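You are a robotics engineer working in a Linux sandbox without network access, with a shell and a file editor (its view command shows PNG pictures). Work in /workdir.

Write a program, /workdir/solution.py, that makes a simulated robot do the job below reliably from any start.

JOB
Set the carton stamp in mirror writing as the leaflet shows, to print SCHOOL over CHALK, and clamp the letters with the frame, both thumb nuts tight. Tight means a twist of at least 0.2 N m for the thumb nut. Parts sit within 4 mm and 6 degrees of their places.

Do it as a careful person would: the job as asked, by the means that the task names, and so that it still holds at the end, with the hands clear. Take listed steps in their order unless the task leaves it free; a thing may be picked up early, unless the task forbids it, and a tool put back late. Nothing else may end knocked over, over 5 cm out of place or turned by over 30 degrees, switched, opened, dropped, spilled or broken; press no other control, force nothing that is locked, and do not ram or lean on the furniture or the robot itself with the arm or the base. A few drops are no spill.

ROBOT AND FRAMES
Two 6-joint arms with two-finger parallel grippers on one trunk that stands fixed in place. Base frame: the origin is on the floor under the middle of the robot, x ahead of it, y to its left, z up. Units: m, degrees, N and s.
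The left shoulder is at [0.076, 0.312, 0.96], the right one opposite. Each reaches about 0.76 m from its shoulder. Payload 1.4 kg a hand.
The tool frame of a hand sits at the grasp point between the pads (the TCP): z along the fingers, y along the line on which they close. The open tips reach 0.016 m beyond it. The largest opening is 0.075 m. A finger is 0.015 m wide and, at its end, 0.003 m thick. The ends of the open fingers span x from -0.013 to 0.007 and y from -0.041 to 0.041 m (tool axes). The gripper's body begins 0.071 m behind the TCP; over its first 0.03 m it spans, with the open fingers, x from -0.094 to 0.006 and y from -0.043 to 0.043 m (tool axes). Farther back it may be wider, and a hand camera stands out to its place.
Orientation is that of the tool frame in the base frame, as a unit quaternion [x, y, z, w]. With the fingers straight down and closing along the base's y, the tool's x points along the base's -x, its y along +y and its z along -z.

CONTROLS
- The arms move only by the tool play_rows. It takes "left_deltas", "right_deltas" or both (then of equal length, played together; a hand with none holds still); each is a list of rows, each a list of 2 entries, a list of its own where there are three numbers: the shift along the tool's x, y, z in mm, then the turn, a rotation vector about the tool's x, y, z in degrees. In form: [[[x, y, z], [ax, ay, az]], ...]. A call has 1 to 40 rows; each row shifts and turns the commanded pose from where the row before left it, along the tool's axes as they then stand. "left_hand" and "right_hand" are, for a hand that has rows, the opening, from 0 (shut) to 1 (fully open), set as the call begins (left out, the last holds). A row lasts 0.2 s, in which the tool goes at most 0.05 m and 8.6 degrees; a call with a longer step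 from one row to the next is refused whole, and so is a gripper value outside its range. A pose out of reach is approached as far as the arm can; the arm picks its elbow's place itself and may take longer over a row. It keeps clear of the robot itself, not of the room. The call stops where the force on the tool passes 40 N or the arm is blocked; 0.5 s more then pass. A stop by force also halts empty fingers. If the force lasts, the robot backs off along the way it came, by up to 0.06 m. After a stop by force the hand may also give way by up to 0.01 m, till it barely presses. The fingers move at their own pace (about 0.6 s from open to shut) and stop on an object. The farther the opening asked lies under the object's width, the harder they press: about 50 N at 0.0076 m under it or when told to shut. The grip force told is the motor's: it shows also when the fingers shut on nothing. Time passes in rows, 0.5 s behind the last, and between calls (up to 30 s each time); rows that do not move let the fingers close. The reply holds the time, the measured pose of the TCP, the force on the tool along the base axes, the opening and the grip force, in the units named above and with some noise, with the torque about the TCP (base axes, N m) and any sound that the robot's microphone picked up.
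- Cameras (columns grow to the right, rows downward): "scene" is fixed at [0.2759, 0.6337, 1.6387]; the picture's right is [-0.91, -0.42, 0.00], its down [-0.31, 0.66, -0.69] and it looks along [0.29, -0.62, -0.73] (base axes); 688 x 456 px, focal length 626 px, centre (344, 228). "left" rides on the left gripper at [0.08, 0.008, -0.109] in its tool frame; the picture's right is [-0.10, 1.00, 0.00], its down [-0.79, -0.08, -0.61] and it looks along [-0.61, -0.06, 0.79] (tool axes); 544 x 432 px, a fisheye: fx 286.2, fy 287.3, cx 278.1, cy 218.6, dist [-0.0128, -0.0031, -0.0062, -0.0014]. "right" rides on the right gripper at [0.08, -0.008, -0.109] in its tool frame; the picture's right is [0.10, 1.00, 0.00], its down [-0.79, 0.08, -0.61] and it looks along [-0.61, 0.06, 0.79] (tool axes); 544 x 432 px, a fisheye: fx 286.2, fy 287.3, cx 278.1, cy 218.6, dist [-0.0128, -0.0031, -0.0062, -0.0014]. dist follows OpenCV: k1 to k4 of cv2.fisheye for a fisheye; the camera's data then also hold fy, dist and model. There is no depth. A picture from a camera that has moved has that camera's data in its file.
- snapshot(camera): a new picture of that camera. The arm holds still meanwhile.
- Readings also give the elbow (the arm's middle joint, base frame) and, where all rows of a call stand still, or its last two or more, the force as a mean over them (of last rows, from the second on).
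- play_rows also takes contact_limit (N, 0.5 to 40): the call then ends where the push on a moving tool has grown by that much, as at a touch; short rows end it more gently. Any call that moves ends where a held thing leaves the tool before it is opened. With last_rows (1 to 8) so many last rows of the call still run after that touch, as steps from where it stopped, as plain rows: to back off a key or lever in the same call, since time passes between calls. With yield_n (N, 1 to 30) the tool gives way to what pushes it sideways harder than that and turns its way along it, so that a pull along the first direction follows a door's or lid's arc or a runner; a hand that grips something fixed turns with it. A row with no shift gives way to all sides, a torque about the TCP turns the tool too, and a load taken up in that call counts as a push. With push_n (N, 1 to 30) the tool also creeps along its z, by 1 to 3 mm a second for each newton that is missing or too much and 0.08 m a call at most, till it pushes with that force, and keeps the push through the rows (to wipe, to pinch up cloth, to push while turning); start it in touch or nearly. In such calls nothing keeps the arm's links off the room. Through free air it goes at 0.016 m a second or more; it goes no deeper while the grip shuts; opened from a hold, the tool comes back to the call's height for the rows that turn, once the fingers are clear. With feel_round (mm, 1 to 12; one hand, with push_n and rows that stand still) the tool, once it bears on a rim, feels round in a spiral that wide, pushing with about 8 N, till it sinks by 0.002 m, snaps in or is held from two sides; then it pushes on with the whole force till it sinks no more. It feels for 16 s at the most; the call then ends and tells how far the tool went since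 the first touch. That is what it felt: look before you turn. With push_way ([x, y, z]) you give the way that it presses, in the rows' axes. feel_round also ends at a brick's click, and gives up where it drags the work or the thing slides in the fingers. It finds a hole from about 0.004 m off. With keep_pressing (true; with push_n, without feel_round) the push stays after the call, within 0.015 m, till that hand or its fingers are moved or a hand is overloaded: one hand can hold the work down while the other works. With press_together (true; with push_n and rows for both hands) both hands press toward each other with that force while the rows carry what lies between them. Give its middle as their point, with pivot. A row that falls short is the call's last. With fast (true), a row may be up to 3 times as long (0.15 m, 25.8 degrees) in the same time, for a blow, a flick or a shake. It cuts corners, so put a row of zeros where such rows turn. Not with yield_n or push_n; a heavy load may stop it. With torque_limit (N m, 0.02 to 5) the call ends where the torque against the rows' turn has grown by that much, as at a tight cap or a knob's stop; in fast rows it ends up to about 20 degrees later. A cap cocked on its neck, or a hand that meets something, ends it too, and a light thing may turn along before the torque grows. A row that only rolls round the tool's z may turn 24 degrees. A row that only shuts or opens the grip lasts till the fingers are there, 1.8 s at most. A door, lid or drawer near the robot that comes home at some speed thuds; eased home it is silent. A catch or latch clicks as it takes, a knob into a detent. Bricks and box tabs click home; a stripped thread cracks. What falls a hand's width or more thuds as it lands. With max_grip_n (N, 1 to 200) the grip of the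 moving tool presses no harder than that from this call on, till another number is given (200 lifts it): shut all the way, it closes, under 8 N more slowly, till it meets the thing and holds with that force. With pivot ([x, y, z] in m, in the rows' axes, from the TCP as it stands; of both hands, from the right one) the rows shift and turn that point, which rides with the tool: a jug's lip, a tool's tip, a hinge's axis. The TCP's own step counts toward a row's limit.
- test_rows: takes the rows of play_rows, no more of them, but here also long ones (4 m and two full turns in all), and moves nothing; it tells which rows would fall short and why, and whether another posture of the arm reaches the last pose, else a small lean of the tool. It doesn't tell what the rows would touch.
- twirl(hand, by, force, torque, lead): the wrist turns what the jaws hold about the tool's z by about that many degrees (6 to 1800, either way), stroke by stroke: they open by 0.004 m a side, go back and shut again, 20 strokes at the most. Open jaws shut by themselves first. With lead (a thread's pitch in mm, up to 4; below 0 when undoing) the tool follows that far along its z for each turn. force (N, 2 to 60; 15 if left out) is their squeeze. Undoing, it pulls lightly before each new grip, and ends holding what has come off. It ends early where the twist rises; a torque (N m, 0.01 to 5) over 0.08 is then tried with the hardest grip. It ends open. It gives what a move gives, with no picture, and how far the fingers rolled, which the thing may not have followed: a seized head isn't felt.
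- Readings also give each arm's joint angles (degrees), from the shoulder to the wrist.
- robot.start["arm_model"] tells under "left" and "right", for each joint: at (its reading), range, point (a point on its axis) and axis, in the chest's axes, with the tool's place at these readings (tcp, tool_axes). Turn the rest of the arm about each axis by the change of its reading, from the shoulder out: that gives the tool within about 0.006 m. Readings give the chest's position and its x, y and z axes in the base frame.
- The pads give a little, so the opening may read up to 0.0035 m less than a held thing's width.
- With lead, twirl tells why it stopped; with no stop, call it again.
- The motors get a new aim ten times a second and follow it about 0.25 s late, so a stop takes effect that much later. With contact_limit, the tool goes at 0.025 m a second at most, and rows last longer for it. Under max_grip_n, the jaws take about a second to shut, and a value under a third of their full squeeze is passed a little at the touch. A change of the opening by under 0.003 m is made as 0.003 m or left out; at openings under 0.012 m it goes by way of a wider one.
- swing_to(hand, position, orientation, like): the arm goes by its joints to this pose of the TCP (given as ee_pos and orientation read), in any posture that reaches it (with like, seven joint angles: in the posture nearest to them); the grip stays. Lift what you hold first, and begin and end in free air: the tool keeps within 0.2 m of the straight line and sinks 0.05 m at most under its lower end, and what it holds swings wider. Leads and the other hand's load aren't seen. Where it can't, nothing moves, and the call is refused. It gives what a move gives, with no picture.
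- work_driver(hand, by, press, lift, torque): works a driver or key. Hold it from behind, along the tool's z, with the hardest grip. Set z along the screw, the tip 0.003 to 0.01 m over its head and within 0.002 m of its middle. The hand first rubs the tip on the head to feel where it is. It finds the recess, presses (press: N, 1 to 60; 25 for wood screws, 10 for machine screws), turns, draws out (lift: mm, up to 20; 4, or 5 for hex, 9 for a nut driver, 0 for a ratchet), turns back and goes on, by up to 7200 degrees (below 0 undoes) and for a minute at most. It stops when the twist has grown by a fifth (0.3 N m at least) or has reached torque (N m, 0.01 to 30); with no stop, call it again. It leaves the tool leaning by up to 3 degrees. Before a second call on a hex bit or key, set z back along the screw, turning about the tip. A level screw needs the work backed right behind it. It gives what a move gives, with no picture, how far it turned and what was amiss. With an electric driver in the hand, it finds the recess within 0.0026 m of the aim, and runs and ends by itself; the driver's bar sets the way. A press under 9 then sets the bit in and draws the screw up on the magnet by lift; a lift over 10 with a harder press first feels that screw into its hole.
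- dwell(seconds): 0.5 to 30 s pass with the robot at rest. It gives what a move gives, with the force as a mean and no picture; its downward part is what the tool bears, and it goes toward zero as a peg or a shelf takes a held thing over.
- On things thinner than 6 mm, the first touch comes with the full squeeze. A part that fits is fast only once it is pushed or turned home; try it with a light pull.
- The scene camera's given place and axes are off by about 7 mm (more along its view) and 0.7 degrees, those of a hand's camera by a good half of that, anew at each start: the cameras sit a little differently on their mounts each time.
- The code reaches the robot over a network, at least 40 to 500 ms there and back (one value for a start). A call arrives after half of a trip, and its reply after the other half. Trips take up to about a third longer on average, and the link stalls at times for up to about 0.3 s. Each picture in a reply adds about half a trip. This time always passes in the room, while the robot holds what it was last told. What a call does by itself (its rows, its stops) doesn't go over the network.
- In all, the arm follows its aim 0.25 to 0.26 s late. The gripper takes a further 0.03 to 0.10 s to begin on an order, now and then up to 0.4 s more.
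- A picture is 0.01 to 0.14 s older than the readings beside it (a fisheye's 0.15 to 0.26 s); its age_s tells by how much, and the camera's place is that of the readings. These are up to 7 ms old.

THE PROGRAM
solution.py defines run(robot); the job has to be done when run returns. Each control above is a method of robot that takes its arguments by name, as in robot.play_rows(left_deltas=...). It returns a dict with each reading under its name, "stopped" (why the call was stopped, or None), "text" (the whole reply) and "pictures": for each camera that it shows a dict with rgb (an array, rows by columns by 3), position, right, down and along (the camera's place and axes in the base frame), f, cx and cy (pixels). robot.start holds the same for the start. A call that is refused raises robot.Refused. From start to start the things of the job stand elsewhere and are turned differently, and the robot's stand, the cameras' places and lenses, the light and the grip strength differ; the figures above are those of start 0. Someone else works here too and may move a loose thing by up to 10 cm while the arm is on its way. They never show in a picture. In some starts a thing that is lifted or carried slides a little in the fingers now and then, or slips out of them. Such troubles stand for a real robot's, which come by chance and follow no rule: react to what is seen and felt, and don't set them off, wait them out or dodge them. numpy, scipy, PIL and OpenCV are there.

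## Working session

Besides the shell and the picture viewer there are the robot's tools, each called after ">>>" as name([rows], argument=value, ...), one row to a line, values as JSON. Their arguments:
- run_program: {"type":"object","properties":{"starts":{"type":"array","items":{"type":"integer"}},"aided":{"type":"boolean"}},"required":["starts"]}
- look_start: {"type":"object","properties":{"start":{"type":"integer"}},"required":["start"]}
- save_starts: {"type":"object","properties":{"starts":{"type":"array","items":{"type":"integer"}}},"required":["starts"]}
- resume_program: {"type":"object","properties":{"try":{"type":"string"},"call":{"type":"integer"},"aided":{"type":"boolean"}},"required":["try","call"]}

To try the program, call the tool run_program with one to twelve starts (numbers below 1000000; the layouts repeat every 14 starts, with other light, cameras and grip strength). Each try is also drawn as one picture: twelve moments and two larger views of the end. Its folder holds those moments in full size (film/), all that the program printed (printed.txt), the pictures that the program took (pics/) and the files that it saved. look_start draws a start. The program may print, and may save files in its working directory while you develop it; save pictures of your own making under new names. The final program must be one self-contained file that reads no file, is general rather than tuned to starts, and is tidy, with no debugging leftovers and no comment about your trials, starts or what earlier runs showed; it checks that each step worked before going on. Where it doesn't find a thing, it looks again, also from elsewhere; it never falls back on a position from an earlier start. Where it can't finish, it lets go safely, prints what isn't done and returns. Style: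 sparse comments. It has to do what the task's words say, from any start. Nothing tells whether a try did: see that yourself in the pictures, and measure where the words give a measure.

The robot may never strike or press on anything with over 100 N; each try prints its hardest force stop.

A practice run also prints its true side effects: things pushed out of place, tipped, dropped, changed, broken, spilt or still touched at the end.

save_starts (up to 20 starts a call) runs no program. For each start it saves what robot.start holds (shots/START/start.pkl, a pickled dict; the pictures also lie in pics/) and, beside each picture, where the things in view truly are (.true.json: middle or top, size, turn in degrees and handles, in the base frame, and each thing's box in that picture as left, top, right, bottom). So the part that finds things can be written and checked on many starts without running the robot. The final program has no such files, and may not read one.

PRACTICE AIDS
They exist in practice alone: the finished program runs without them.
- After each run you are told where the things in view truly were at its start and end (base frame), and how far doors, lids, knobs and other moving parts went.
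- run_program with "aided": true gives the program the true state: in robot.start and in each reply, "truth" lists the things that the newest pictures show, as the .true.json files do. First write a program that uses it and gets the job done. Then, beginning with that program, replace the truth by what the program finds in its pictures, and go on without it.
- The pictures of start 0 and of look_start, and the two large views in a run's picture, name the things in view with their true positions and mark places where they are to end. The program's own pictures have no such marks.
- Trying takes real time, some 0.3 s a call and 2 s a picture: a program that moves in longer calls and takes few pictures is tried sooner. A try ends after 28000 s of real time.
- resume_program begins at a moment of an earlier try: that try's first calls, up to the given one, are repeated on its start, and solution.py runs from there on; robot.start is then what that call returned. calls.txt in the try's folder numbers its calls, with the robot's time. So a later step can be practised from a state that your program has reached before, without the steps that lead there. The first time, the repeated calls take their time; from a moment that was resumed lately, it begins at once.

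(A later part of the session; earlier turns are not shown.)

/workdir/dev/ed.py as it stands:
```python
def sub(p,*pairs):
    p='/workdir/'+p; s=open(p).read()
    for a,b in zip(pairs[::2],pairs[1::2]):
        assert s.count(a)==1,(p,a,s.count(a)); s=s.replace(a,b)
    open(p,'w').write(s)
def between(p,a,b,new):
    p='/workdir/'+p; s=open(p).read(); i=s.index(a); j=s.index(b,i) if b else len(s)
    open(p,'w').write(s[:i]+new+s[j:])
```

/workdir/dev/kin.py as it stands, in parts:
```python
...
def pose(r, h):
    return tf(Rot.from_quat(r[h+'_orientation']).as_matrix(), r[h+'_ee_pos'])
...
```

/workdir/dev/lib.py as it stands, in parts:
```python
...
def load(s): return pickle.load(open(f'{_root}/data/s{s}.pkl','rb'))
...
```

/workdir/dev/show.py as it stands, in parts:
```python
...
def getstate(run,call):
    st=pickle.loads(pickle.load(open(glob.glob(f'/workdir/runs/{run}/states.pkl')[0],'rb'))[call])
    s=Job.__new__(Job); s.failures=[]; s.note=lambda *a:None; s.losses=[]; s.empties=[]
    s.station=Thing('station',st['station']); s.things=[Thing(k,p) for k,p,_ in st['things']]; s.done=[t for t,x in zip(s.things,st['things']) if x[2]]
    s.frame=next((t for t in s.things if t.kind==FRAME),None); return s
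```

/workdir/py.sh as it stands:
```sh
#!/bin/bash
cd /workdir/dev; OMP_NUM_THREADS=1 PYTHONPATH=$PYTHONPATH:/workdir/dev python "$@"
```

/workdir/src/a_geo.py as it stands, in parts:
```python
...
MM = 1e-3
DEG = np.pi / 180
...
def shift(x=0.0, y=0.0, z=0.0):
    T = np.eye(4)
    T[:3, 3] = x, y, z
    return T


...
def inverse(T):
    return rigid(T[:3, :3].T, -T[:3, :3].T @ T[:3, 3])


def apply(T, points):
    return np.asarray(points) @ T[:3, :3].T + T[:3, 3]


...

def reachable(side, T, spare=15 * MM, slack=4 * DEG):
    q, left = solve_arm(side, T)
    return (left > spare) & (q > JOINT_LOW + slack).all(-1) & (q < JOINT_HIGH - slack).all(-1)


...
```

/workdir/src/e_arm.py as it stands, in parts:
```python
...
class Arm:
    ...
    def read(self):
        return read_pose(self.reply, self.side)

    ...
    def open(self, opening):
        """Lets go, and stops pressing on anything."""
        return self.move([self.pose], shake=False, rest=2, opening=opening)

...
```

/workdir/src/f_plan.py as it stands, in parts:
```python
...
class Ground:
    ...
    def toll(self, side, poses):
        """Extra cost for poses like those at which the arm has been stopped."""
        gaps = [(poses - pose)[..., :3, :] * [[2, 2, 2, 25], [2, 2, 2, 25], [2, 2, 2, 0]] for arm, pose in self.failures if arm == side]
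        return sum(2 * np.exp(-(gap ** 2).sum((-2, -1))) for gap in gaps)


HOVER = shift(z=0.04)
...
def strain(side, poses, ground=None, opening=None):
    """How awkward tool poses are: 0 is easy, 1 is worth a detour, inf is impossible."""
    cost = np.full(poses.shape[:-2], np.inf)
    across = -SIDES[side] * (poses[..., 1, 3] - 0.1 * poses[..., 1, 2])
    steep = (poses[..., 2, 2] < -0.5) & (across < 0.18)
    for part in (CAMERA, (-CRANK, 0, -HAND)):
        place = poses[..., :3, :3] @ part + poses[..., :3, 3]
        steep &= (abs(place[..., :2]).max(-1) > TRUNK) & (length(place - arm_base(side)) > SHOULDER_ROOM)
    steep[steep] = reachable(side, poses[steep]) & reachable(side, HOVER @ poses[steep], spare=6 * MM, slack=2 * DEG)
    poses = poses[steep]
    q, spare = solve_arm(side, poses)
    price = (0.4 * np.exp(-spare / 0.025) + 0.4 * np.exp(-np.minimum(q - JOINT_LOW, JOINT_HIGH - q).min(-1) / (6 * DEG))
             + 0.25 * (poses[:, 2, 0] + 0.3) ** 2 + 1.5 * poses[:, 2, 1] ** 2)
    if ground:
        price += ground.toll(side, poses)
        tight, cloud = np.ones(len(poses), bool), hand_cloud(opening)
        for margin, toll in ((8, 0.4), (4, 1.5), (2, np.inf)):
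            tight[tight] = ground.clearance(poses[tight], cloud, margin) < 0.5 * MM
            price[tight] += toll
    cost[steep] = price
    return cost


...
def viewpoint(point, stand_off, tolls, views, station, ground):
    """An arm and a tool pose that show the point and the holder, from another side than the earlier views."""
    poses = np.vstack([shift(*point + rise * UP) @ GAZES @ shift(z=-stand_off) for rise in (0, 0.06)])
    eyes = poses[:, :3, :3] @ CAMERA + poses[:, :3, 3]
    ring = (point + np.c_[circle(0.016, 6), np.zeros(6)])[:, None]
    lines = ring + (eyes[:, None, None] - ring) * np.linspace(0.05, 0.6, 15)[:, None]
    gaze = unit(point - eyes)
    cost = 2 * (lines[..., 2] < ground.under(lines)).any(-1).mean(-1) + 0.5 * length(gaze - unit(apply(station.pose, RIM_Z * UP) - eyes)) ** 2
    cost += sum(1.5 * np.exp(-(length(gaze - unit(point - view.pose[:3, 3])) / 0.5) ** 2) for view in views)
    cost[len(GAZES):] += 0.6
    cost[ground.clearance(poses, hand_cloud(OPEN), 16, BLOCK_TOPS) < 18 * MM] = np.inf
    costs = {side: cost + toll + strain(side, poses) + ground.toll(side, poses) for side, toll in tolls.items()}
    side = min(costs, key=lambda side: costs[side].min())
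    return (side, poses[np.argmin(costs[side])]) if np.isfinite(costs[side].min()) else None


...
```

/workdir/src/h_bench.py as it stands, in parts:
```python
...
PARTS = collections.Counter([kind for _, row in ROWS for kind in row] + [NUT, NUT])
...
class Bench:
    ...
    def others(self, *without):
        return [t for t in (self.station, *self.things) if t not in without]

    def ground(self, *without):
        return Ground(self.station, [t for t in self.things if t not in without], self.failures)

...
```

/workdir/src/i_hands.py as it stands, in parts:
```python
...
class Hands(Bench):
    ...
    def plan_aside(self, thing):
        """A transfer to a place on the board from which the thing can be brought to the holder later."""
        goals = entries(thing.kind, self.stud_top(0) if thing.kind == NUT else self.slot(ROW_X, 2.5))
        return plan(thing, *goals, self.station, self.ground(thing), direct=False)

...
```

```bash
cd /workdir && cat > dev/q.py <<'E'
from show import *
seen={}; E=[]
for f in sorted(glob.glob('/workdir/runs/03[012]_*/states.pkl')):
    run=f.split('/')[3]; c=sorted(pickle.load(open(f,'rb')))
    if not c: continue
    s=getstate(run,c[0]); x,y=s.station.pose[:2,3]*1e3; E.append(((x-5+25)%50-25,(y+20+25)%50-25)); seen[int(run[9:])%14]=(run,c[0])
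print(np.round(E).T.astype(int))
for lay,(run,c) in sorted(seen.items()):
    out=[]
    for dx in (0,0.008,0.016):
        s=getstate(run,c)
        for t in s.others(): t.pose=shift(dx)@t.pose
        for t in s.loose:
            if t.kind in PARTS and apply(inverse(s.station.pose),t.centre)[0]>0.06:
                st=s.plan_aside(t)
                if not st or st.cost>3.5: out.append(f"{dx*1e3:.0f}:{t.kind}={st and round(st.cost,1)}")
    print(lay,out,flush=True)
E
./py.sh q.py
```

```text
[[ 2  1  1  3  1  1  2  0  0 -1  1  1  2  0  2  0  0  0  2  1 -1  2  1  1  1  3  1  0]
 [-3 -3  2 -3  3 -2 -1 -4 -3 -5  2  0  0 -3 -1 -3 -2 -2 -2  2 -5 -4 -3  2 -2 -2  2 -1]]
0 ['16:S=None']
1 ['8:blank=3.6', '16:blank=3.7']
2 []
3 []
4 ['16:K=None']
5 []
6 []
7 ['16:C=4.0']
8 []
9 []
10 []
11 []
12 []
13 []
```

```bash
cd /workdir && python - <<'E'
exec(open('dev/ed.py').read())
sub('src/f_plan.py',"""    steep[steep] = reachable(side, poses[steep]) & reachable(side, HOVER @ poses[steep], spare=6 * MM, slack=2 * DEG)
""","""    steep[steep] = reachable(side, poses[steep], 4 * MM, 4 * DEG)
""","""    if ground:
        price += ground.toll""","""    price += 6 * ((spare < 15 * MM) | ~reachable(side, HOVER @ poses, 6 * MM, 2 * DEG))
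    if ground:
        price += ground.toll""",
"""if np.isfinite(costs[side].min()) else None""","""if costs[side].min() < 12 else None""")
sub('src/a_geo.py',"def reachable(side, T, spare=15 * MM, slack=4 * DEG):","def reachable(side, T, spare, slack):")
sub('src/f_plan.py',"""    costs = {side: cost + toll + strain(side, poses) + ground.toll(side, poses) for side, toll in tolls.items()}
""","""    strains = {side: strain(side, poses) for side in tolls}
    costs = {side: np.where(own < 6, own + cost + tolls[side] + ground.toll(side, poses), np.inf) for side, own in strains.items()}
""","""if costs[side].min() < 12 else None""","""if np.isfinite(costs[side].min()) else None""")
E
grep -n "reachable(" src/*.py | cut -c1-110; sed -i 's/for dx in (0,0.008,0.016)/for dx in (0,0.016,0.024)/; s/^print(np.round.*//' dev/q.py; ./py.sh q.py | grep -v '\[\]'; ./final.sh
```

```text
src/a_geo.py:136:def reachable(side, T, spare, slack):
src/f_plan.py:66:    steep[steep] = reachable(side, poses[steep], 4 * MM, 4 * DEG)
src/f_plan.py:71:    price += 6 * ((spare < 15 * MM) | ~reachable(side, HOVER @ poses, 6 * MM, 2 * DEG))
0 ['16:S=4.0', '24:S=None']
1 ['16:blank=3.7', '24:blank=5.3']
4 ['16:K=9.2', '24:K=None']
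7 ['16:C=4.0', '24:C=4.2']
8 ['24:S=4.5']
1864 solution.py
```

>>> run_program(starts=[68,74,70,71,72,73,64,65,66,67,69,77])

```text
start 68: the program ran to its end; ended at 1755 s after 673 calls; force stops 0; side effects: none; picture: runs/036_start68/film.png
truly, at the start (base frame, m): letter s block middle [0.606, -0.066, 0.766], turned 157.0 degrees; letter c block middle [0.518, 0.181, 0.766], turned 144.0 degrees; letter h block middle [0.546, -0.366, 0.766], turned -15.0 degrees; letter o block middle [0.6, 0.044, 0.766], turned 148.0 degrees; letter o block middle [0.597, -0.322, 0.766], turned 52.0 degrees; letter l block middle [0.573, 0.108, 0.766], turned 158.0 degrees; letter c block middle [0.593, 0.163, 0.766], turned -101.0 degrees; letter h block middle [0.355, -0.342, 0.766], turned -92.0 degrees; letter a block middle [0.474, -0.444, 0.766], turned -126.0 degrees; letter l block middle [0.362, 0.22, 0.766], turned 47.0 degrees; letter k block middle [0.469, 0.132, 0.766], turned 4.0 degrees; blank block middle [0.515, 0.246, 0.758], turned -47.0 degrees; clamp frame middle [0.37, -0.12, 0.771], turned -90.0 degrees; thumb nut middle [0.459, 0.244, 0.747], turned 124.0 degrees; thumb nut middle [0.287, -0.435, 0.752], turned -95.0 degrees; carton stamp mount middle [0.505, -0.12, 0.787], turned -90.0 degrees
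truly, at the end (base frame, m): letter s block middle [0.53, -0.171, 0.812], turned -90.0 degrees; letter c block middle [0.479, -0.17, 0.812], turned -90.0 degrees; letter h block middle [0.53, -0.131, 0.812], turned 90.0 degrees; letter o block middle [0.53, -0.111, 0.812], turned 90.0 degrees; letter o block middle [0.531, -0.092, 0.812], turned 90.0 degrees; letter l block middle [0.531, -0.071, 0.812], turned -90.0 degrees; letter c block middle [0.53, -0.151, 0.812], turned -90.0 degrees; letter h block middle [0.479, -0.151, 0.812], turned 90.0 degrees; letter a block middle [0.479, -0.131, 0.812], turned -90.0 degrees; letter l block middle [0.479, -0.111, 0.812], turned -90.0 degrees; letter k block middle [0.479, -0.091, 0.812], turned -90.0 degrees; blank block middle [0.479, -0.07, 0.81], turned -90.0 degrees; clamp frame middle [0.505, -0.121, 0.807], turned -90.0 degrees; thumb nut middle [0.505, -0.019, 0.818], turned 127.0 degrees; thumb nut middle [0.504, -0.221, 0.818], turned -41.0 degrees; letter e block middle [0.44, -0.36, 0.766], turned -90.0 degrees
Trying again: the right arm stopped: stopped in row 4 (right hand): the held thing left the tool; the commanded pose is now the measured one.

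start 74: the program ran to its end; ended at 1782 s after 779 calls; force stops 0; side effects: none; picture: runs/036_start74/film.png
truly, at the start (base frame, m): letter s block middle [0.585, -0.317, 0.766], turned 97.0 degrees; letter c block middle [0.676, 0.054, 0.766], turned -28.0 degrees; letter h block middle [0.481, -0.338, 0.766], turned 87.0 degrees; letter o block middle [0.478, 0.229, 0.755], turned -59.0 degrees; letter o block middle [0.692, -0.287, 0.766], turned 15.0 degrees; letter l block middle [0.575, 0.204, 0.755], turned -174.0 degrees; letter c block middle [0.47, 0.07, 0.766], turned -90.0 degrees; letter h block middle [0.487, -0.388, 0.766], turned 103.0 degrees; letter a block middle [0.446, -0.465, 0.766], turned 98.0 degrees; letter l block middle [0.523, 0.056, 0.766], turned 2.0 degrees; letter k block middle [0.693, 0.001, 0.766], turned 49.0 degrees; blank block middle [0.54, 0.203, 0.75], turned 38.0 degrees; clamp frame middle [0.47, -0.17, 0.771], turned -90.0 degrees; thumb nut middle [0.656, 0.157, 0.758], turned -49.0 degrees; thumb nut middle [0.665, -0.455, 0.758], turned 148.0 degrees; letter e block middle [0.54, -0.41, 0.766], turned -90.0 degrees
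truly, at the end (base frame, m): letter s block middle [0.631, -0.221, 0.812], turned -91.0 degrees; letter c block middle [0.631, -0.201, 0.812], turned -91.0 degrees; letter h block middle [0.631, -0.181, 0.812], turned -91.0 degrees; letter o block middle [0.631, -0.142, 0.812], turned -91.0 degrees; letter o block middle [0.631, -0.161, 0.812], turned 89.0 degrees; letter l block middle [0.58, -0.161, 0.812], turned -91.0 degrees; letter c block middle [0.579, -0.22, 0.812], turned -91.0 degrees; letter h block middle [0.579, -0.2, 0.812], turned -91.0 degrees; letter a block middle [0.58, -0.181, 0.812], turned -91.0 degrees; letter l block middle [0.631, -0.122, 0.812], turned -90.0 degrees; letter k block middle [0.58, -0.141, 0.812], turned -91.0 degrees; blank block middle [0.58, -0.121, 0.81], turned 89.0 degrees; clamp frame middle [0.605, -0.17, 0.807], turned -91.0 degrees; thumb nut middle [0.606, -0.069, 0.818], turned -81.0 degrees; thumb nut middle [0.604, -0.271, 0.818], turned 101.0 degrees; letter e block middle [0.54, -0.41, 0.766], turned -90.0 degrees
Trying again: the right arm stopped: something is in the way.
Trying again: the O is not where it was.

start 70: the program ran to its end; ended at 1917 s after 743 calls; force stops 0; side effects: none; picture: runs/036_start70/film.png
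truly, at the start (base frame, m): letter s block middle [0.649, -0.081, 0.766], turned -67.0 degrees; letter c block middle [0.529, 0.15, 0.766], turned 1.0 degrees; letter h block middle [0.565, -0.284, 0.766], turned -12.0 degrees; letter o block middle [0.504, 0.098, 0.766], turned -75.0 degrees; letter o block middle [0.652, -0.338, 0.766], turned -26.0 degrees; letter l block middle [0.591, 0.17, 0.766], turned 32.0 degrees; letter c block middle [0.476, 0.158, 0.766], turned -147.0 degrees; letter h block middle [0.42, -0.36, 0.766], turned -90.0 degrees; letter a block middle [0.446, -0.493, 0.755], turned -32.0 degrees; letter l block middle [0.525, 0.207, 0.766], turned -141.0 degrees; letter k block middle [0.423, 0.279, 0.755], turned -98.0 degrees; blank block middle [0.629, 0.049, 0.764], turned -92.0 degrees; clamp frame middle [0.42, -0.12, 0.771], turned -90.0 degrees; thumb nut middle [0.449, 0.064, 0.758], turned -157.0 degrees; thumb nut middle [0.584, -0.463, 0.758], turned 155.0 degrees; letter e block middle [0.49, -0.36, 0.766], turned -90.0 degrees
truly, at the end (base frame, m): letter s block middle [0.581, -0.171, 0.812], turned -90.0 degrees; letter c block middle [0.581, -0.151, 0.812], turned -90.0 degrees; letter h block middle [0.581, -0.132, 0.812], turned 90.0 degrees; letter o block middle [0.582, -0.092, 0.812], turned -91.0 degrees; letter o block middle [0.581, -0.112, 0.812], turned 89.0 degrees; letter l block middle [0.582, -0.072, 0.812], turned -90.0 degrees; letter c block middle [0.529, -0.171, 0.812], turned -91.0 degrees; letter h block middle [0.529, -0.151, 0.812], turned 89.0 degrees; letter a block middle [0.529, -0.131, 0.812], turned -91.0 degrees; letter l block middle [0.53, -0.111, 0.812], turned -91.0 degrees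; letter k block middle [0.53, -0.091, 0.812], turned -91.0 degrees; blank block middle [0.53, -0.072, 0.81], turned -90.0 degrees; clamp frame middle [0.556, -0.121, 0.807], turned -90.0 degrees; thumb nut middle [0.556, -0.019, 0.818], turned 127.0 degrees; thumb nut middle [0.554, -0.221, 0.818], turned 133.0 degrees; letter e block middle [0.49, -0.36, 0.766], turned -90.0 degrees
Trying again: the S is not where it was.

start 71: the program ran to its end; ended at 1789 s after 705 calls; force stops 0; side effects: none; picture: runs/036_start71/film.png
truly, at the start (base frame, m): letter s block middle [0.641, -0.172, 0.766], turned -100.0 degrees; letter c block middle [0.466, 0.165, 0.766], turned 87.0 degrees; letter h block middle [0.587, -0.234, 0.766], turned 174.0 degrees; letter o block middle [0.561, 0.181, 0.766], turned 32.0 degrees; letter o block middle [0.47, -0.2, 0.766], turned -90.0 degrees; letter l block middle [0.465, 0.362, 0.755], turned 97.0 degrees; letter c block middle [0.547, 0.229, 0.766], turned -79.0 degrees; letter h block middle [0.648, -0.248, 0.766], turned 3.0 degrees; letter a block middle [0.602, -0.311, 0.766], turned -172.0 degrees; letter l block middle [0.496, 0.206, 0.766], turned -178.0 degrees; letter k block middle [0.592, 0.306, 0.766], turned -35.0 degrees; blank block middle [0.69, 0.245, 0.764], turned -37.0 degrees; clamp frame middle [0.47, -0.02, 0.771], turned -90.0 degrees; thumb nut middle [0.558, 0.343, 0.752], turned 175.0 degrees; thumb nut middle [0.51, -0.38, 0.752], turned -50.0 degrees; letter e block middle [0.54, -0.26, 0.766], turned -90.0 degrees
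truly, at the end (base frame, m): letter s block middle [0.63, -0.071, 0.812], turned -91.0 degrees; letter c block middle [0.63, -0.051, 0.812], turned -91.0 degrees; letter h block middle [0.63, -0.032, 0.812], turned -91.0 degrees; letter o block middle [0.631, -0.012, 0.812], turned -91.0 degrees; letter o block middle [0.631, 0.008, 0.812], turned -91.0 degrees; letter l block middle [0.579, -0.011, 0.812], turned -91.0 degrees; letter c block middle [0.579, -0.071, 0.812], turned -91.0 degrees; letter h block middle [0.579, -0.051, 0.812], turned 89.0 degrees; letter a block middle [0.579, -0.031, 0.812], turned -91.0 degrees; letter l block middle [0.631, 0.028, 0.812], turned -91.0 degrees; letter k block middle [0.579, 0.009, 0.812], turned -90.0 degrees; blank block middle [0.579, 0.029, 0.81], turned -90.0 degrees; clamp frame middle [0.604, -0.021, 0.807], turned -90.0 degrees; thumb nut middle [0.606, 0.08, 0.818], turned -168.0 degrees; thumb nut middle [0.604, -0.122, 0.818], turned -19.0 degrees; letter e block middle [0.54, -0.26, 0.766], turned -90.0 degrees

start 72: the program ran to its end; ended at 1696 s after 732 calls; force stops 0; side effects: none; picture: runs/036_start72/film.png
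truly, at the start (base frame, m): letter s block middle [0.567, -0.39, 0.766], turned -153.0 degrees; letter c block middle [0.442, 0.204, 0.75], turned 105.0 degrees; letter h block middle [0.434, -0.407, 0.766], turned 179.0 degrees; letter o block middle [0.514, 0.065, 0.766], turned -37.0 degrees; letter o block middle [0.42, -0.35, 0.766], turned -90.0 degrees; letter l block middle [0.581, 0.068, 0.766], turned 25.0 degrees; letter c block middle [0.417, 0.234, 0.755], turned 2.0 degrees; letter h block middle [0.623, -0.382, 0.766], turned -91.0 degrees; letter a block middle [0.527, -0.467, 0.766], turned 179.0 degrees; letter l block middle [0.656, 0.04, 0.766], turned 39.0 degrees; letter k block middle [0.489, 0.175, 0.766], turned -72.0 degrees; blank block middle [0.604, 0.159, 0.764], turned 135.0 degrees; clamp frame middle [0.42, -0.17, 0.771], turned -90.0 degrees; thumb nut middle [0.545, 0.157, 0.758], turned 100.0 degrees; thumb nut middle [0.474, -0.467, 0.758], turned 128.0 degrees; letter e block middle [0.49, -0.41, 0.766], turned -90.0 degrees
truly, at the end (base frame, m): letter s block middle [0.58, -0.221, 0.812], turned -91.0 degrees; letter c block middle [0.529, -0.22, 0.812], turned -91.0 degrees; letter h block middle [0.581, -0.181, 0.812], turned -91.0 degrees; letter o block middle [0.582, -0.141, 0.812], turned -91.0 degrees; letter o block middle [0.581, -0.161, 0.812], turned 89.0 degrees; letter l block middle [0.53, -0.161, 0.812], turned -91.0 degrees; letter c block middle [0.58, -0.201, 0.812], turned -91.0 degrees; letter h block middle [0.529, -0.201, 0.812], turned 89.0 degrees; letter a block middle [0.529, -0.181, 0.812], turned -91.0 degrees; letter l block middle [0.582, -0.121, 0.812], turned -90.0 degrees; letter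 k block middle [0.53, -0.141, 0.812], turned -91.0 degrees; blank block middle [0.53, -0.121, 0.81], turned 90.0 degrees; clamp frame middle [0.555, -0.17, 0.807], turned -90.0 degrees; thumb nut middle [0.556, -0.069, 0.818], turned 26.0 degrees; thumb nut middle [0.554, -0.271, 0.818], turned 98.0 degrees; letter e block middle [0.49, -0.41, 0.766], turned -90.0 degrees
Trying again: the L is not where it was.

start 73: the program ran to its end; ended at 1447 s after 647 calls; force stops 0; side effects: none; picture: runs/036_start73/film.png
truly, at the start (base frame, m): letter s block middle [0.588, -0.271, 0.766], turned -8.0 degrees; letter c block middle [0.532, 0.303, 0.766], turned -7.0 degrees; letter h block middle [0.651, -0.189, 0.766], turned 48.0 degrees; letter o block middle [0.487, 0.32, 0.766], turned 27.0 degrees; letter o block middle [0.408, -0.201, 0.766], turned 9.0 degrees; letter l block middle [0.447, 0.201, 0.766], turned -86.0 degrees; letter c block middle [0.631, 0.225, 0.766], turned -159.0 degrees; letter h block middle [0.637, -0.261, 0.766], turned -20.0 degrees; letter a block middle [0.566, -0.362, 0.766], turned 38.0 degrees; letter l block middle [0.517, 0.37, 0.755], turned -21.0 degrees; letter k block middle [0.606, 0.313, 0.766], turned 96.0 degrees; blank block middle [0.483, 0.252, 0.764], turned 82.0 degrees; clamp frame middle [0.42, -0.02, 0.771], turned -90.0 degrees; thumb nut middle [0.473, 0.368, 0.747], turned 19.0 degrees; thumb nut middle [0.406, -0.353, 0.758], turned 58.0 degrees; letter e block middle [0.49, -0.26, 0.766], turned -90.0 degrees
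truly, at the end (base frame, m): letter s block middle [0.58, -0.071, 0.812], turned -91.0 degrees; letter c block middle [0.529, -0.071, 0.812], turned -91.0 degrees; letter h block middle [0.581, -0.032, 0.812], turned 89.0 degrees; letter o block middle [0.581, 0.008, 0.812], turned -91.0 degrees; letter o block middle [0.581, -0.012, 0.812], turned 89.0 degrees; letter l block middle [0.581, 0.028, 0.812], turned -91.0 degrees; letter c block middle [0.58, -0.052, 0.812], turned -91.0 degrees; letter h block middle [0.529, -0.051, 0.812], turned 89.0 degrees; letter a block middle [0.529, -0.031, 0.812], turned -91.0 degrees; letter l block middle [0.529, -0.011, 0.812], turned -91.0 degrees; letter k block middle [0.53, 0.009, 0.812], turned -91.0 degrees; blank block middle [0.53, 0.028, 0.81], turned -91.0 degrees; clamp frame middle [0.554, -0.021, 0.807], turned -91.0 degrees; thumb nut middle [0.556, 0.081, 0.818], turned -22.0 degrees; thumb nut middle [0.554, -0.121, 0.818], turned -42.0 degrees; letter e block middle [0.49, -0.26, 0.766], turned -90.0 degrees
Trying again: the H is not where it was.

start 64: the program ran to its end; ended at 1654 s after 687 calls; force stops 0; side effects: none; picture: runs/036_start64/film.png
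truly, at the start (base frame, m): letter s block middle [0.645, -0.109, 0.766], turned -98.0 degrees; letter c block middle [0.532, 0.21, 0.766], turned -72.0 degrees; letter h block middle [0.616, -0.238, 0.766], turned -160.0 degrees; letter o block middle [0.441, 0.216, 0.766], turned 73.0 degrees; letter o block middle [0.536, -0.316, 0.766], turned -169.0 degrees; letter l block middle [0.507, 0.111, 0.766], turned -107.0 degrees; letter c block middle [0.561, 0.101, 0.766], turned -54.0 degrees; letter h block middle [0.435, -0.223, 0.766], turned -175.0 degrees; letter a block middle [0.452, -0.441, 0.76], turned -145.0 degrees; letter l block middle [0.629, 0.196, 0.766], turned -70.0 degrees; letter k block middle [0.398, 0.309, 0.75], turned 119.0 degrees; blank block middle [0.424, 0.104, 0.764], turned 122.0 degrees; clamp frame middle [0.42, -0.07, 0.771], turned -90.0 degrees; thumb nut middle [0.495, 0.275, 0.758], turned 4.0 degrees; thumb nut middle [0.519, -0.403, 0.758], turned -14.0 degrees; letter e block middle [0.49, -0.31, 0.766], turned -90.0 degrees
truly, at the end (base frame, m): letter s block middle [0.58, -0.121, 0.812], turned -91.0 degrees; letter c block middle [0.58, -0.101, 0.812], turned -91.0 degrees; letter h block middle [0.58, -0.081, 0.812], turned -91.0 degrees; letter o block middle [0.581, -0.042, 0.812], turned -91.0 degrees; letter o block middle [0.581, -0.061, 0.812], turned -91.0 degrees; letter l block middle [0.581, -0.021, 0.812], turned -90.0 degrees; letter c block middle [0.529, -0.12, 0.812], turned -91.0 degrees; letter h block middle [0.529, -0.101, 0.812], turned -91.0 degrees; letter a block middle [0.529, -0.081, 0.812], turned -91.0 degrees; letter l block middle [0.529, -0.061, 0.812], turned -91.0 degrees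; letter k block middle [0.53, -0.041, 0.812], turned -91.0 degrees; blank block middle [0.53, -0.021, 0.81], turned 90.0 degrees; clamp frame middle [0.555, -0.071, 0.807], turned -90.0 degrees; thumb nut middle [0.556, 0.031, 0.818], turned -48.0 degrees; thumb nut middle [0.554, -0.171, 0.818], turned -57.0 degrees; letter e block middle [0.49, -0.31, 0.766], turned -90.0 degrees
Trying again: the A is not where it was.
Trying again: the left arm stopped: stopped in row 6 (left hand): the held thing left the tool; the commanded pose is now the measured one.

start 65: the program ran to its end; ended at 1673 s after 632 calls; force stops 0; side effects: none; picture: runs/036_start65/film.png
truly, at the start (base frame, m): letter s block middle [0.626, -0.296, 0.766], turned -43.0 degrees; letter c block middle [0.56, 0.106, 0.766], turned 58.0 degrees; letter h block middle [0.434, -0.353, 0.766], turned -44.0 degrees; letter o block middle [0.489, 0.221, 0.766], turned 22.0 degrees; letter o block middle [0.42, -0.3, 0.766], turned -90.0 degrees; letter l block middle [0.625, 0.111, 0.766], turned 159.0 degrees; letter c block middle [0.54, 0.056, 0.766], turned -48.0 degrees; letter h block middle [0.595, -0.372, 0.766], turned -9.0 degrees; letter a block middle [0.488, -0.487, 0.755], turned 69.0 degrees; letter l block middle [0.442, 0.269, 0.755], turned 179.0 degrees; letter k block middle [0.618, 0.041, 0.766], turned 148.0 degrees; blank block middle [0.557, 0.215, 0.764], turned 88.0 degrees; clamp frame middle [0.42, -0.12, 0.771], turned -90.0 degrees; thumb nut middle [0.42, 0.18, 0.758], turned -90.0 degrees; thumb nut middle [0.388, -0.421, 0.758], turned 170.0 degrees; letter e block middle [0.49, -0.36, 0.766], turned -90.0 degrees
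truly, at the end (base frame, m): letter s block middle [0.58, -0.171, 0.812], turned -90.0 degrees; letter c block middle [0.581, -0.151, 0.812], turned -90.0 degrees; letter h block middle [0.529, -0.15, 0.812], turned 89.0 degrees; letter o block middle [0.582, -0.092, 0.812], turned -90.0 degrees; letter o block middle [0.581, -0.111, 0.812], turned 90.0 degrees; letter l block middle [0.581, -0.072, 0.812], turned -90.0 degrees; letter c block middle [0.529, -0.17, 0.812], turned -91.0 degrees; letter h block middle [0.581, -0.131, 0.812], turned 90.0 degrees; letter a block middle [0.529, -0.131, 0.812], turned -91.0 degrees; letter l block middle [0.529, -0.111, 0.812], turned -91.0 degrees; letter k block middle [0.53, -0.091, 0.812], turned -91.0 degrees; blank block middle [0.53, -0.07, 0.81], turned -90.0 degrees; clamp frame middle [0.555, -0.12, 0.807], turned -90.0 degrees; thumb nut middle [0.556, -0.019, 0.818], turned -93.0 degrees; thumb nut middle [0.554, -0.221, 0.818], turned 74.0 degrees; letter e block middle [0.49, -0.36, 0.766], turned -90.0 degrees
Trying again: the K is not where it was.
Trying again: the left arm stopped: something is in the way.

start 66: the program ran to its end; ended at 1471 s after 632 calls; force stops 0; side effects: none; picture: runs/036_start66/film.png
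truly, at the start (base frame, m): letter s block middle [0.513, -0.248, 0.766], turned 98.0 degrees; letter c block middle [0.54, 0.148, 0.766], turned -9.0 degrees; letter h block middle [0.598, -0.142, 0.766], turned -78.0 degrees; letter o block middle [0.477, 0.359, 0.755], turned -74.0 degrees; letter o block middle [0.565, -0.268, 0.766], turned 7.0 degrees; letter l block middle [0.451, 0.275, 0.766], turned -78.0 degrees; letter c block middle [0.585, 0.191, 0.766], turned -123.0 degrees; letter h block middle [0.594, -0.02, 0.766], turned -157.0 degrees; letter a block middle [0.43, -0.366, 0.766], turned -12.0 degrees; letter l block middle [0.376, 0.215, 0.766], turned 152.0 degrees; letter k block middle [0.461, 0.173, 0.766], turned 50.0 degrees; blank block middle [0.416, 0.375, 0.753], turned 71.0 degrees; clamp frame middle [0.37, -0.02, 0.771], turned -90.0 degrees; thumb nut middle [0.589, 0.277, 0.758], turned -93.0 degrees; thumb nut middle [0.526, -0.362, 0.758], turned 46.0 degrees; letter e block middle [0.44, -0.26, 0.766], turned -90.0 degrees
truly, at the end (base frame, m): letter s block middle [0.53, -0.071, 0.812], turned -91.0 degrees; letter c block middle [0.53, -0.051, 0.812], turned -91.0 degrees; letter h block middle [0.479, -0.05, 0.812], turned 89.0 degrees; letter o block middle [0.531, 0.009, 0.812], turned -91.0 degrees; letter o block middle [0.531, -0.011, 0.812], turned 89.0 degrees; letter l block middle [0.48, -0.011, 0.812], turned -91.0 degrees; letter c block middle [0.479, -0.07, 0.812], turned -91.0 degrees; letter h block middle [0.531, -0.031, 0.812], turned -91.0 degrees; letter a block middle [0.479, -0.031, 0.812], turned -91.0 degrees; letter l block middle [0.531, 0.029, 0.812], turned -91.0 degrees; letter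 k block middle [0.48, 0.009, 0.812], turned -91.0 degrees; blank block middle [0.48, 0.03, 0.81], turned -90.0 degrees; clamp frame middle [0.505, -0.019, 0.807], turned -91.0 degrees; thumb nut middle [0.506, 0.081, 0.818], turned -179.0 degrees; thumb nut middle [0.504, -0.121, 0.818], turned 10.0 degrees; letter e block middle [0.44, -0.26, 0.766], turned -90.0 degrees

start 67: the program ran to its end; ended at 1441 s after 639 calls; force stops 0; side effects: none; picture: runs/036_start67/film.png
truly, at the start (base frame, m): letter s block middle [0.649, -0.267, 0.766], turned 24.0 degrees; letter c block middle [0.414, 0.306, 0.755], turned -154.0 degrees; letter h block middle [0.637, -0.22, 0.766], turned -70.0 degrees; letter o block middle [0.625, 0.087, 0.766], turned 148.0 degrees; letter o block middle [0.447, -0.251, 0.766], turned 61.0 degrees; letter l block middle [0.503, 0.121, 0.766], turned -30.0 degrees; letter c block middle [0.569, 0.272, 0.766], turned -56.0 degrees; letter h block middle [0.428, -0.294, 0.766], turned -94.0 degrees; letter a block middle [0.338, -0.371, 0.755], turned -102.0 degrees; letter l block middle [0.453, 0.086, 0.766], turned -3.0 degrees; letter k block middle [0.621, 0.14, 0.766], turned 130.0 degrees; blank block middle [0.465, 0.238, 0.764], turned 165.0 degrees; clamp frame middle [0.42, -0.07, 0.771], turned -90.0 degrees; thumb nut middle [0.467, 0.302, 0.747], turned -27.0 degrees; thumb nut middle [0.416, -0.403, 0.758], turned 44.0 degrees; letter r block middle [0.49, -0.25, 0.766], turned 0.0 degrees
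truly, at the end (base frame, m): letter s block middle [0.58, -0.121, 0.812], turned -91.0 degrees; letter c block middle [0.528, -0.12, 0.812], turned -90.0 degrees; letter h block middle [0.528, -0.1, 0.812], turned -91.0 degrees; letter o block middle [0.581, -0.042, 0.812], turned -91.0 degrees; letter o block middle [0.581, -0.061, 0.812], turned 89.0 degrees; letter l block middle [0.581, -0.021, 0.812], turned -90.0 degrees; letter c block middle [0.58, -0.101, 0.812], turned -91.0 degrees; letter h block middle [0.581, -0.081, 0.812], turned -91.0 degrees; letter a block middle [0.529, -0.081, 0.812], turned -91.0 degrees; letter l block middle [0.529, -0.061, 0.812], turned -91.0 degrees; letter k block middle [0.529, -0.041, 0.812], turned -91.0 degrees; blank block middle [0.529, -0.02, 0.81], turned 90.0 degrees; clamp frame middle [0.554, -0.07, 0.807], turned -90.0 degrees; thumb nut middle [0.556, 0.031, 0.818], turned -44.0 degrees; thumb nut middle [0.554, -0.171, 0.818], turned 96.0 degrees; letter e block middle [0.49, -0.31, 0.766], turned -90.0 degrees
Trying again: the K is not where it was.

start 69: the program ran to its end; ended at 1721 s after 753 calls; force stops 0; side effects: none; picture: runs/036_start69/film.png
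truly, at the start (base frame, m): letter s block middle [0.56, -0.35, 0.766], turned -90.0 degrees; letter c block middle [0.537, 0.141, 0.766], turned 151.0 degrees; letter h block middle [0.544, -0.427, 0.766], turned 157.0 degrees; letter o block middle [0.51, 0.042, 0.766], turned -132.0 degrees; letter o block middle [0.43, -0.319, 0.766], turned -136.0 degrees; letter l block middle [0.444, 0.23, 0.755], turned 90.0 degrees; letter c block middle [0.533, 0.095, 0.766], turned -96.0 degrees; letter h block middle [0.626, -0.367, 0.766], turned -166.0 degrees; letter a block middle [0.586, -0.499, 0.766], turned -89.0 degrees; letter l block middle [0.634, 0.062, 0.766], turned 158.0 degrees; letter k block middle [0.631, 0.002, 0.766], turned -42.0 degrees; blank block middle [0.505, 0.199, 0.758], turned -168.0 degrees; clamp frame middle [0.42, -0.17, 0.771], turned -90.0 degrees; thumb nut middle [0.404, 0.17, 0.758], turned 133.0 degrees; thumb nut middle [0.515, -0.559, 0.747], turned 156.0 degrees; letter r block middle [0.49, -0.35, 0.766], turned 0.0 degrees
truly, at the end (base frame, m): letter s block middle [0.58, -0.221, 0.812], turned -90.0 degrees; letter c block middle [0.529, -0.22, 0.812], turned -90.0 degrees; letter h block middle [0.529, -0.201, 0.812], turned -90.0 degrees; letter o block middle [0.58, -0.161, 0.812], turned -90.0 degrees; letter o block middle [0.58, -0.141, 0.812], turned 90.0 degrees; letter l block middle [0.529, -0.161, 0.812], turned -90.0 degrees; letter c block middle [0.58, -0.201, 0.812], turned -90.0 degrees; letter h block middle [0.58, -0.181, 0.812], turned -90.0 degrees; letter a block middle [0.529, -0.181, 0.812], turned -90.0 degrees; letter l block middle [0.581, -0.121, 0.812], turned -91.0 degrees; letter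 k block middle [0.529, -0.141, 0.812], turned -90.0 degrees; blank block middle [0.529, -0.12, 0.81], turned 90.0 degrees; clamp frame middle [0.555, -0.17, 0.807], turned -90.0 degrees; thumb nut middle [0.555, -0.069, 0.818], turned 44.0 degrees; thumb nut middle [0.554, -0.271, 0.818], turned -171.0 degrees; letter e block middle [0.49, -0.41, 0.766], turned -90.0 degrees
Trying again: the left arm stopped: stopped in row 6 (left hand): the held thing left the tool; the commanded pose is now the measured one.
Trying again: the right arm stopped: stopped in row 8 (right hand): the held thing left the tool; the commanded pose is now the measured one.

start 77: the program ran to its end; ended at 2125 s after 882 calls; force stops 0; side effects: none; picture: runs/036_start77/film.png
truly, at the start (base frame, m): letter s block middle [0.708, -0.237, 0.766], turned 99.0 degrees; letter c block middle [0.673, 0.152, 0.766], turned 118.0 degrees; letter h block middle [0.707, -0.29, 0.766], turned 36.0 degrees; letter o block middle [0.65, 0.097, 0.766], turned 39.0 degrees; letter o block middle [0.499, -0.318, 0.766], turned 69.0 degrees; letter l block middle [0.493, 0.063, 0.766], turned -159.0 degrees; letter c block middle [0.476, 0.228, 0.766], turned -8.0 degrees; letter h block middle [0.48, -0.371, 0.766], turned 178.0 degrees; letter a block middle [0.432, -0.494, 0.755], turned -180.0 degrees; letter l block middle [0.547, 0.125, 0.766], turned 124.0 degrees; letter k block middle [0.589, 0.263, 0.754], turned 162.0 degrees; blank block middle [0.497, 0.126, 0.764], turned -177.0 degrees; clamp frame middle [0.47, -0.12, 0.771], turned -90.0 degrees; thumb nut middle [0.539, 0.071, 0.758], turned -160.0 degrees; thumb nut middle [0.489, -0.444, 0.758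], turned 10.0 degrees; letter r block middle [0.54, -0.3, 0.766], turned 0.0 degrees
truly, at the end (base frame, m): letter s block middle [0.631, -0.171, 0.812], turned -91.0 degrees; letter c block middle [0.631, -0.151, 0.812], turned -91.0 degrees; letter h block middle [0.631, -0.132, 0.812], turned 89.0 degrees; letter o block middle [0.632, -0.092, 0.812], turned 89.0 degrees; letter o block middle [0.631, -0.112, 0.812], turned 89.0 degrees; letter l block middle [0.632, -0.072, 0.812], turned -91.0 degrees; letter c block middle [0.579, -0.17, 0.812], turned -91.0 degrees; letter h block middle [0.579, -0.15, 0.812], turned -91.0 degrees; letter a block middle [0.58, -0.131, 0.812], turned -91.0 degrees; letter l block middle [0.58, -0.111, 0.812], turned -91.0 degrees; letter k block middle [0.58, -0.091, 0.812], turned -90.0 degrees; blank block middle [0.58, -0.071, 0.81], turned 90.0 degrees; clamp frame middle [0.606, -0.122, 0.807], turned -91.0 degrees; thumb nut middle [0.606, -0.02, 0.818], turned 137.0 degrees; thumb nut middle [0.604, -0.222, 0.818], turned -28.0 degrees; letter e block middle [0.54, -0.36, 0.766], turned -90.0 degrees
Trying again: the right arm stopped: something is in the way.
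Trying again: the left arm stopped: something is in the way.
Trying again: the right arm stopped: something is in the way.
```

```bash
cd /workdir && ls -la solution.py && wc -l solution.py && python3 -c "import ast;ast.parse(open('solution.py').read());print('parses')" && ls -d runs/036* && ls -la runs/036_start77 && grep -nE "open\(|pickle|truth|imwrite|\.save\(|np\.load" solution.py; for d in runs/036*; do echo "== $d"; tail -n 4 $d/printed.txt; done
```

```text
-rw-r--r-- 1 agent agent 93265 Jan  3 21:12 solution.py
1864 solution.py
parses
runs/036_start64
runs/036_start65
runs/036_start66
runs/036_start67
runs/036_start68
runs/036_start69
runs/036_start70
runs/036_start71
runs/036_start72
runs/036_start73
runs/036_start74
runs/036_start77
total 1604
drwxr-xr-x   4 agent agent    4096 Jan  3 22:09 .
drwxr-xr-x 109 agent agent    4096 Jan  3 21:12 ..
-rw-r--r--   1 agent agent   19591 Jan  1  1970 calls.txt
drwxr-xr-x   2 agent agent    4096 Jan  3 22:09 film
-rw-r--r--   1 agent agent 1498665 Jan  1  1970 film.png
drwxr-xr-x   2 agent agent   12288 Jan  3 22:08 pics
-rw-r--r--   1 agent agent     185 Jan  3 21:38 printed.txt
-rw-r--r--   1 agent agent   93265 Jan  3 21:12 solution.py
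704:    def open(self, opening):
1489:            arm.open(step.width + play)
1501:        arm.open(arm.opening + play)
1773:                arm.open(NUT_OPENING)
1780:            arm.open(NUT_OPENING)
1812:            arm.open(0.04)
== runs/036_start64
Trying again: the A is not where it was.
Trying again: the left arm stopped: stopped in row 6 (left hand): the held thing left the tool; the commanded pose is now the measured one.
== runs/036_start65
Trying again: the K is not where it was.
Trying again: the left arm stopped: something is in the way.
== runs/036_start66
== runs/036_start67
Trying again: the K is not where it was.
== runs/036_start68
Trying again: the right arm stopped: stopped in row 4 (right hand): the held thing left the tool; the commanded pose is now the measured one.
== runs/036_start69
Trying again: the left arm stopped: stopped in row 6 (left hand): the held thing left the tool; the commanded pose is now the measured one.
Trying again: the right arm stopped: stopped in row 8 (right hand): the held thing left the tool; the commanded pose is now the measured one.
== runs/036_start70
Trying again: the S is not where it was.
== runs/036_start71
== runs/036_start72
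Trying again: the L is not where it was.
== runs/036_start73
Trying again: the H is not where it was.
== runs/036_start74
Trying again: the right arm stopped: something is in the way.
Trying again: the O is not where it was.
== runs/036_start77
Trying again: the right arm stopped: something is in the way.
Trying again: the left arm stopped: something is in the way.
Trying again: the right arm stopped: something is in the way.
```

View /workdir/runs/036_start77/film.png

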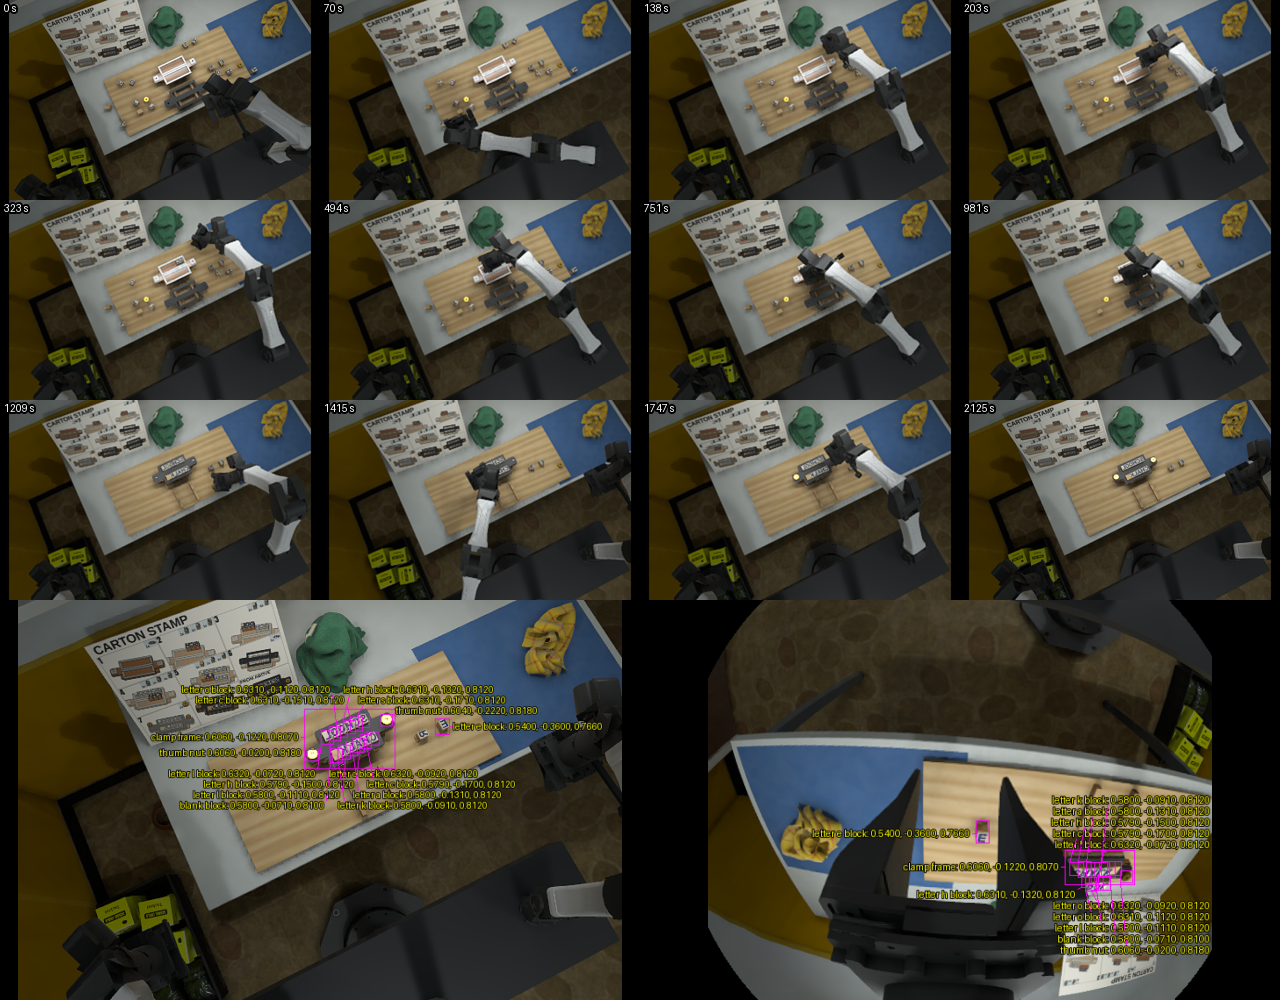

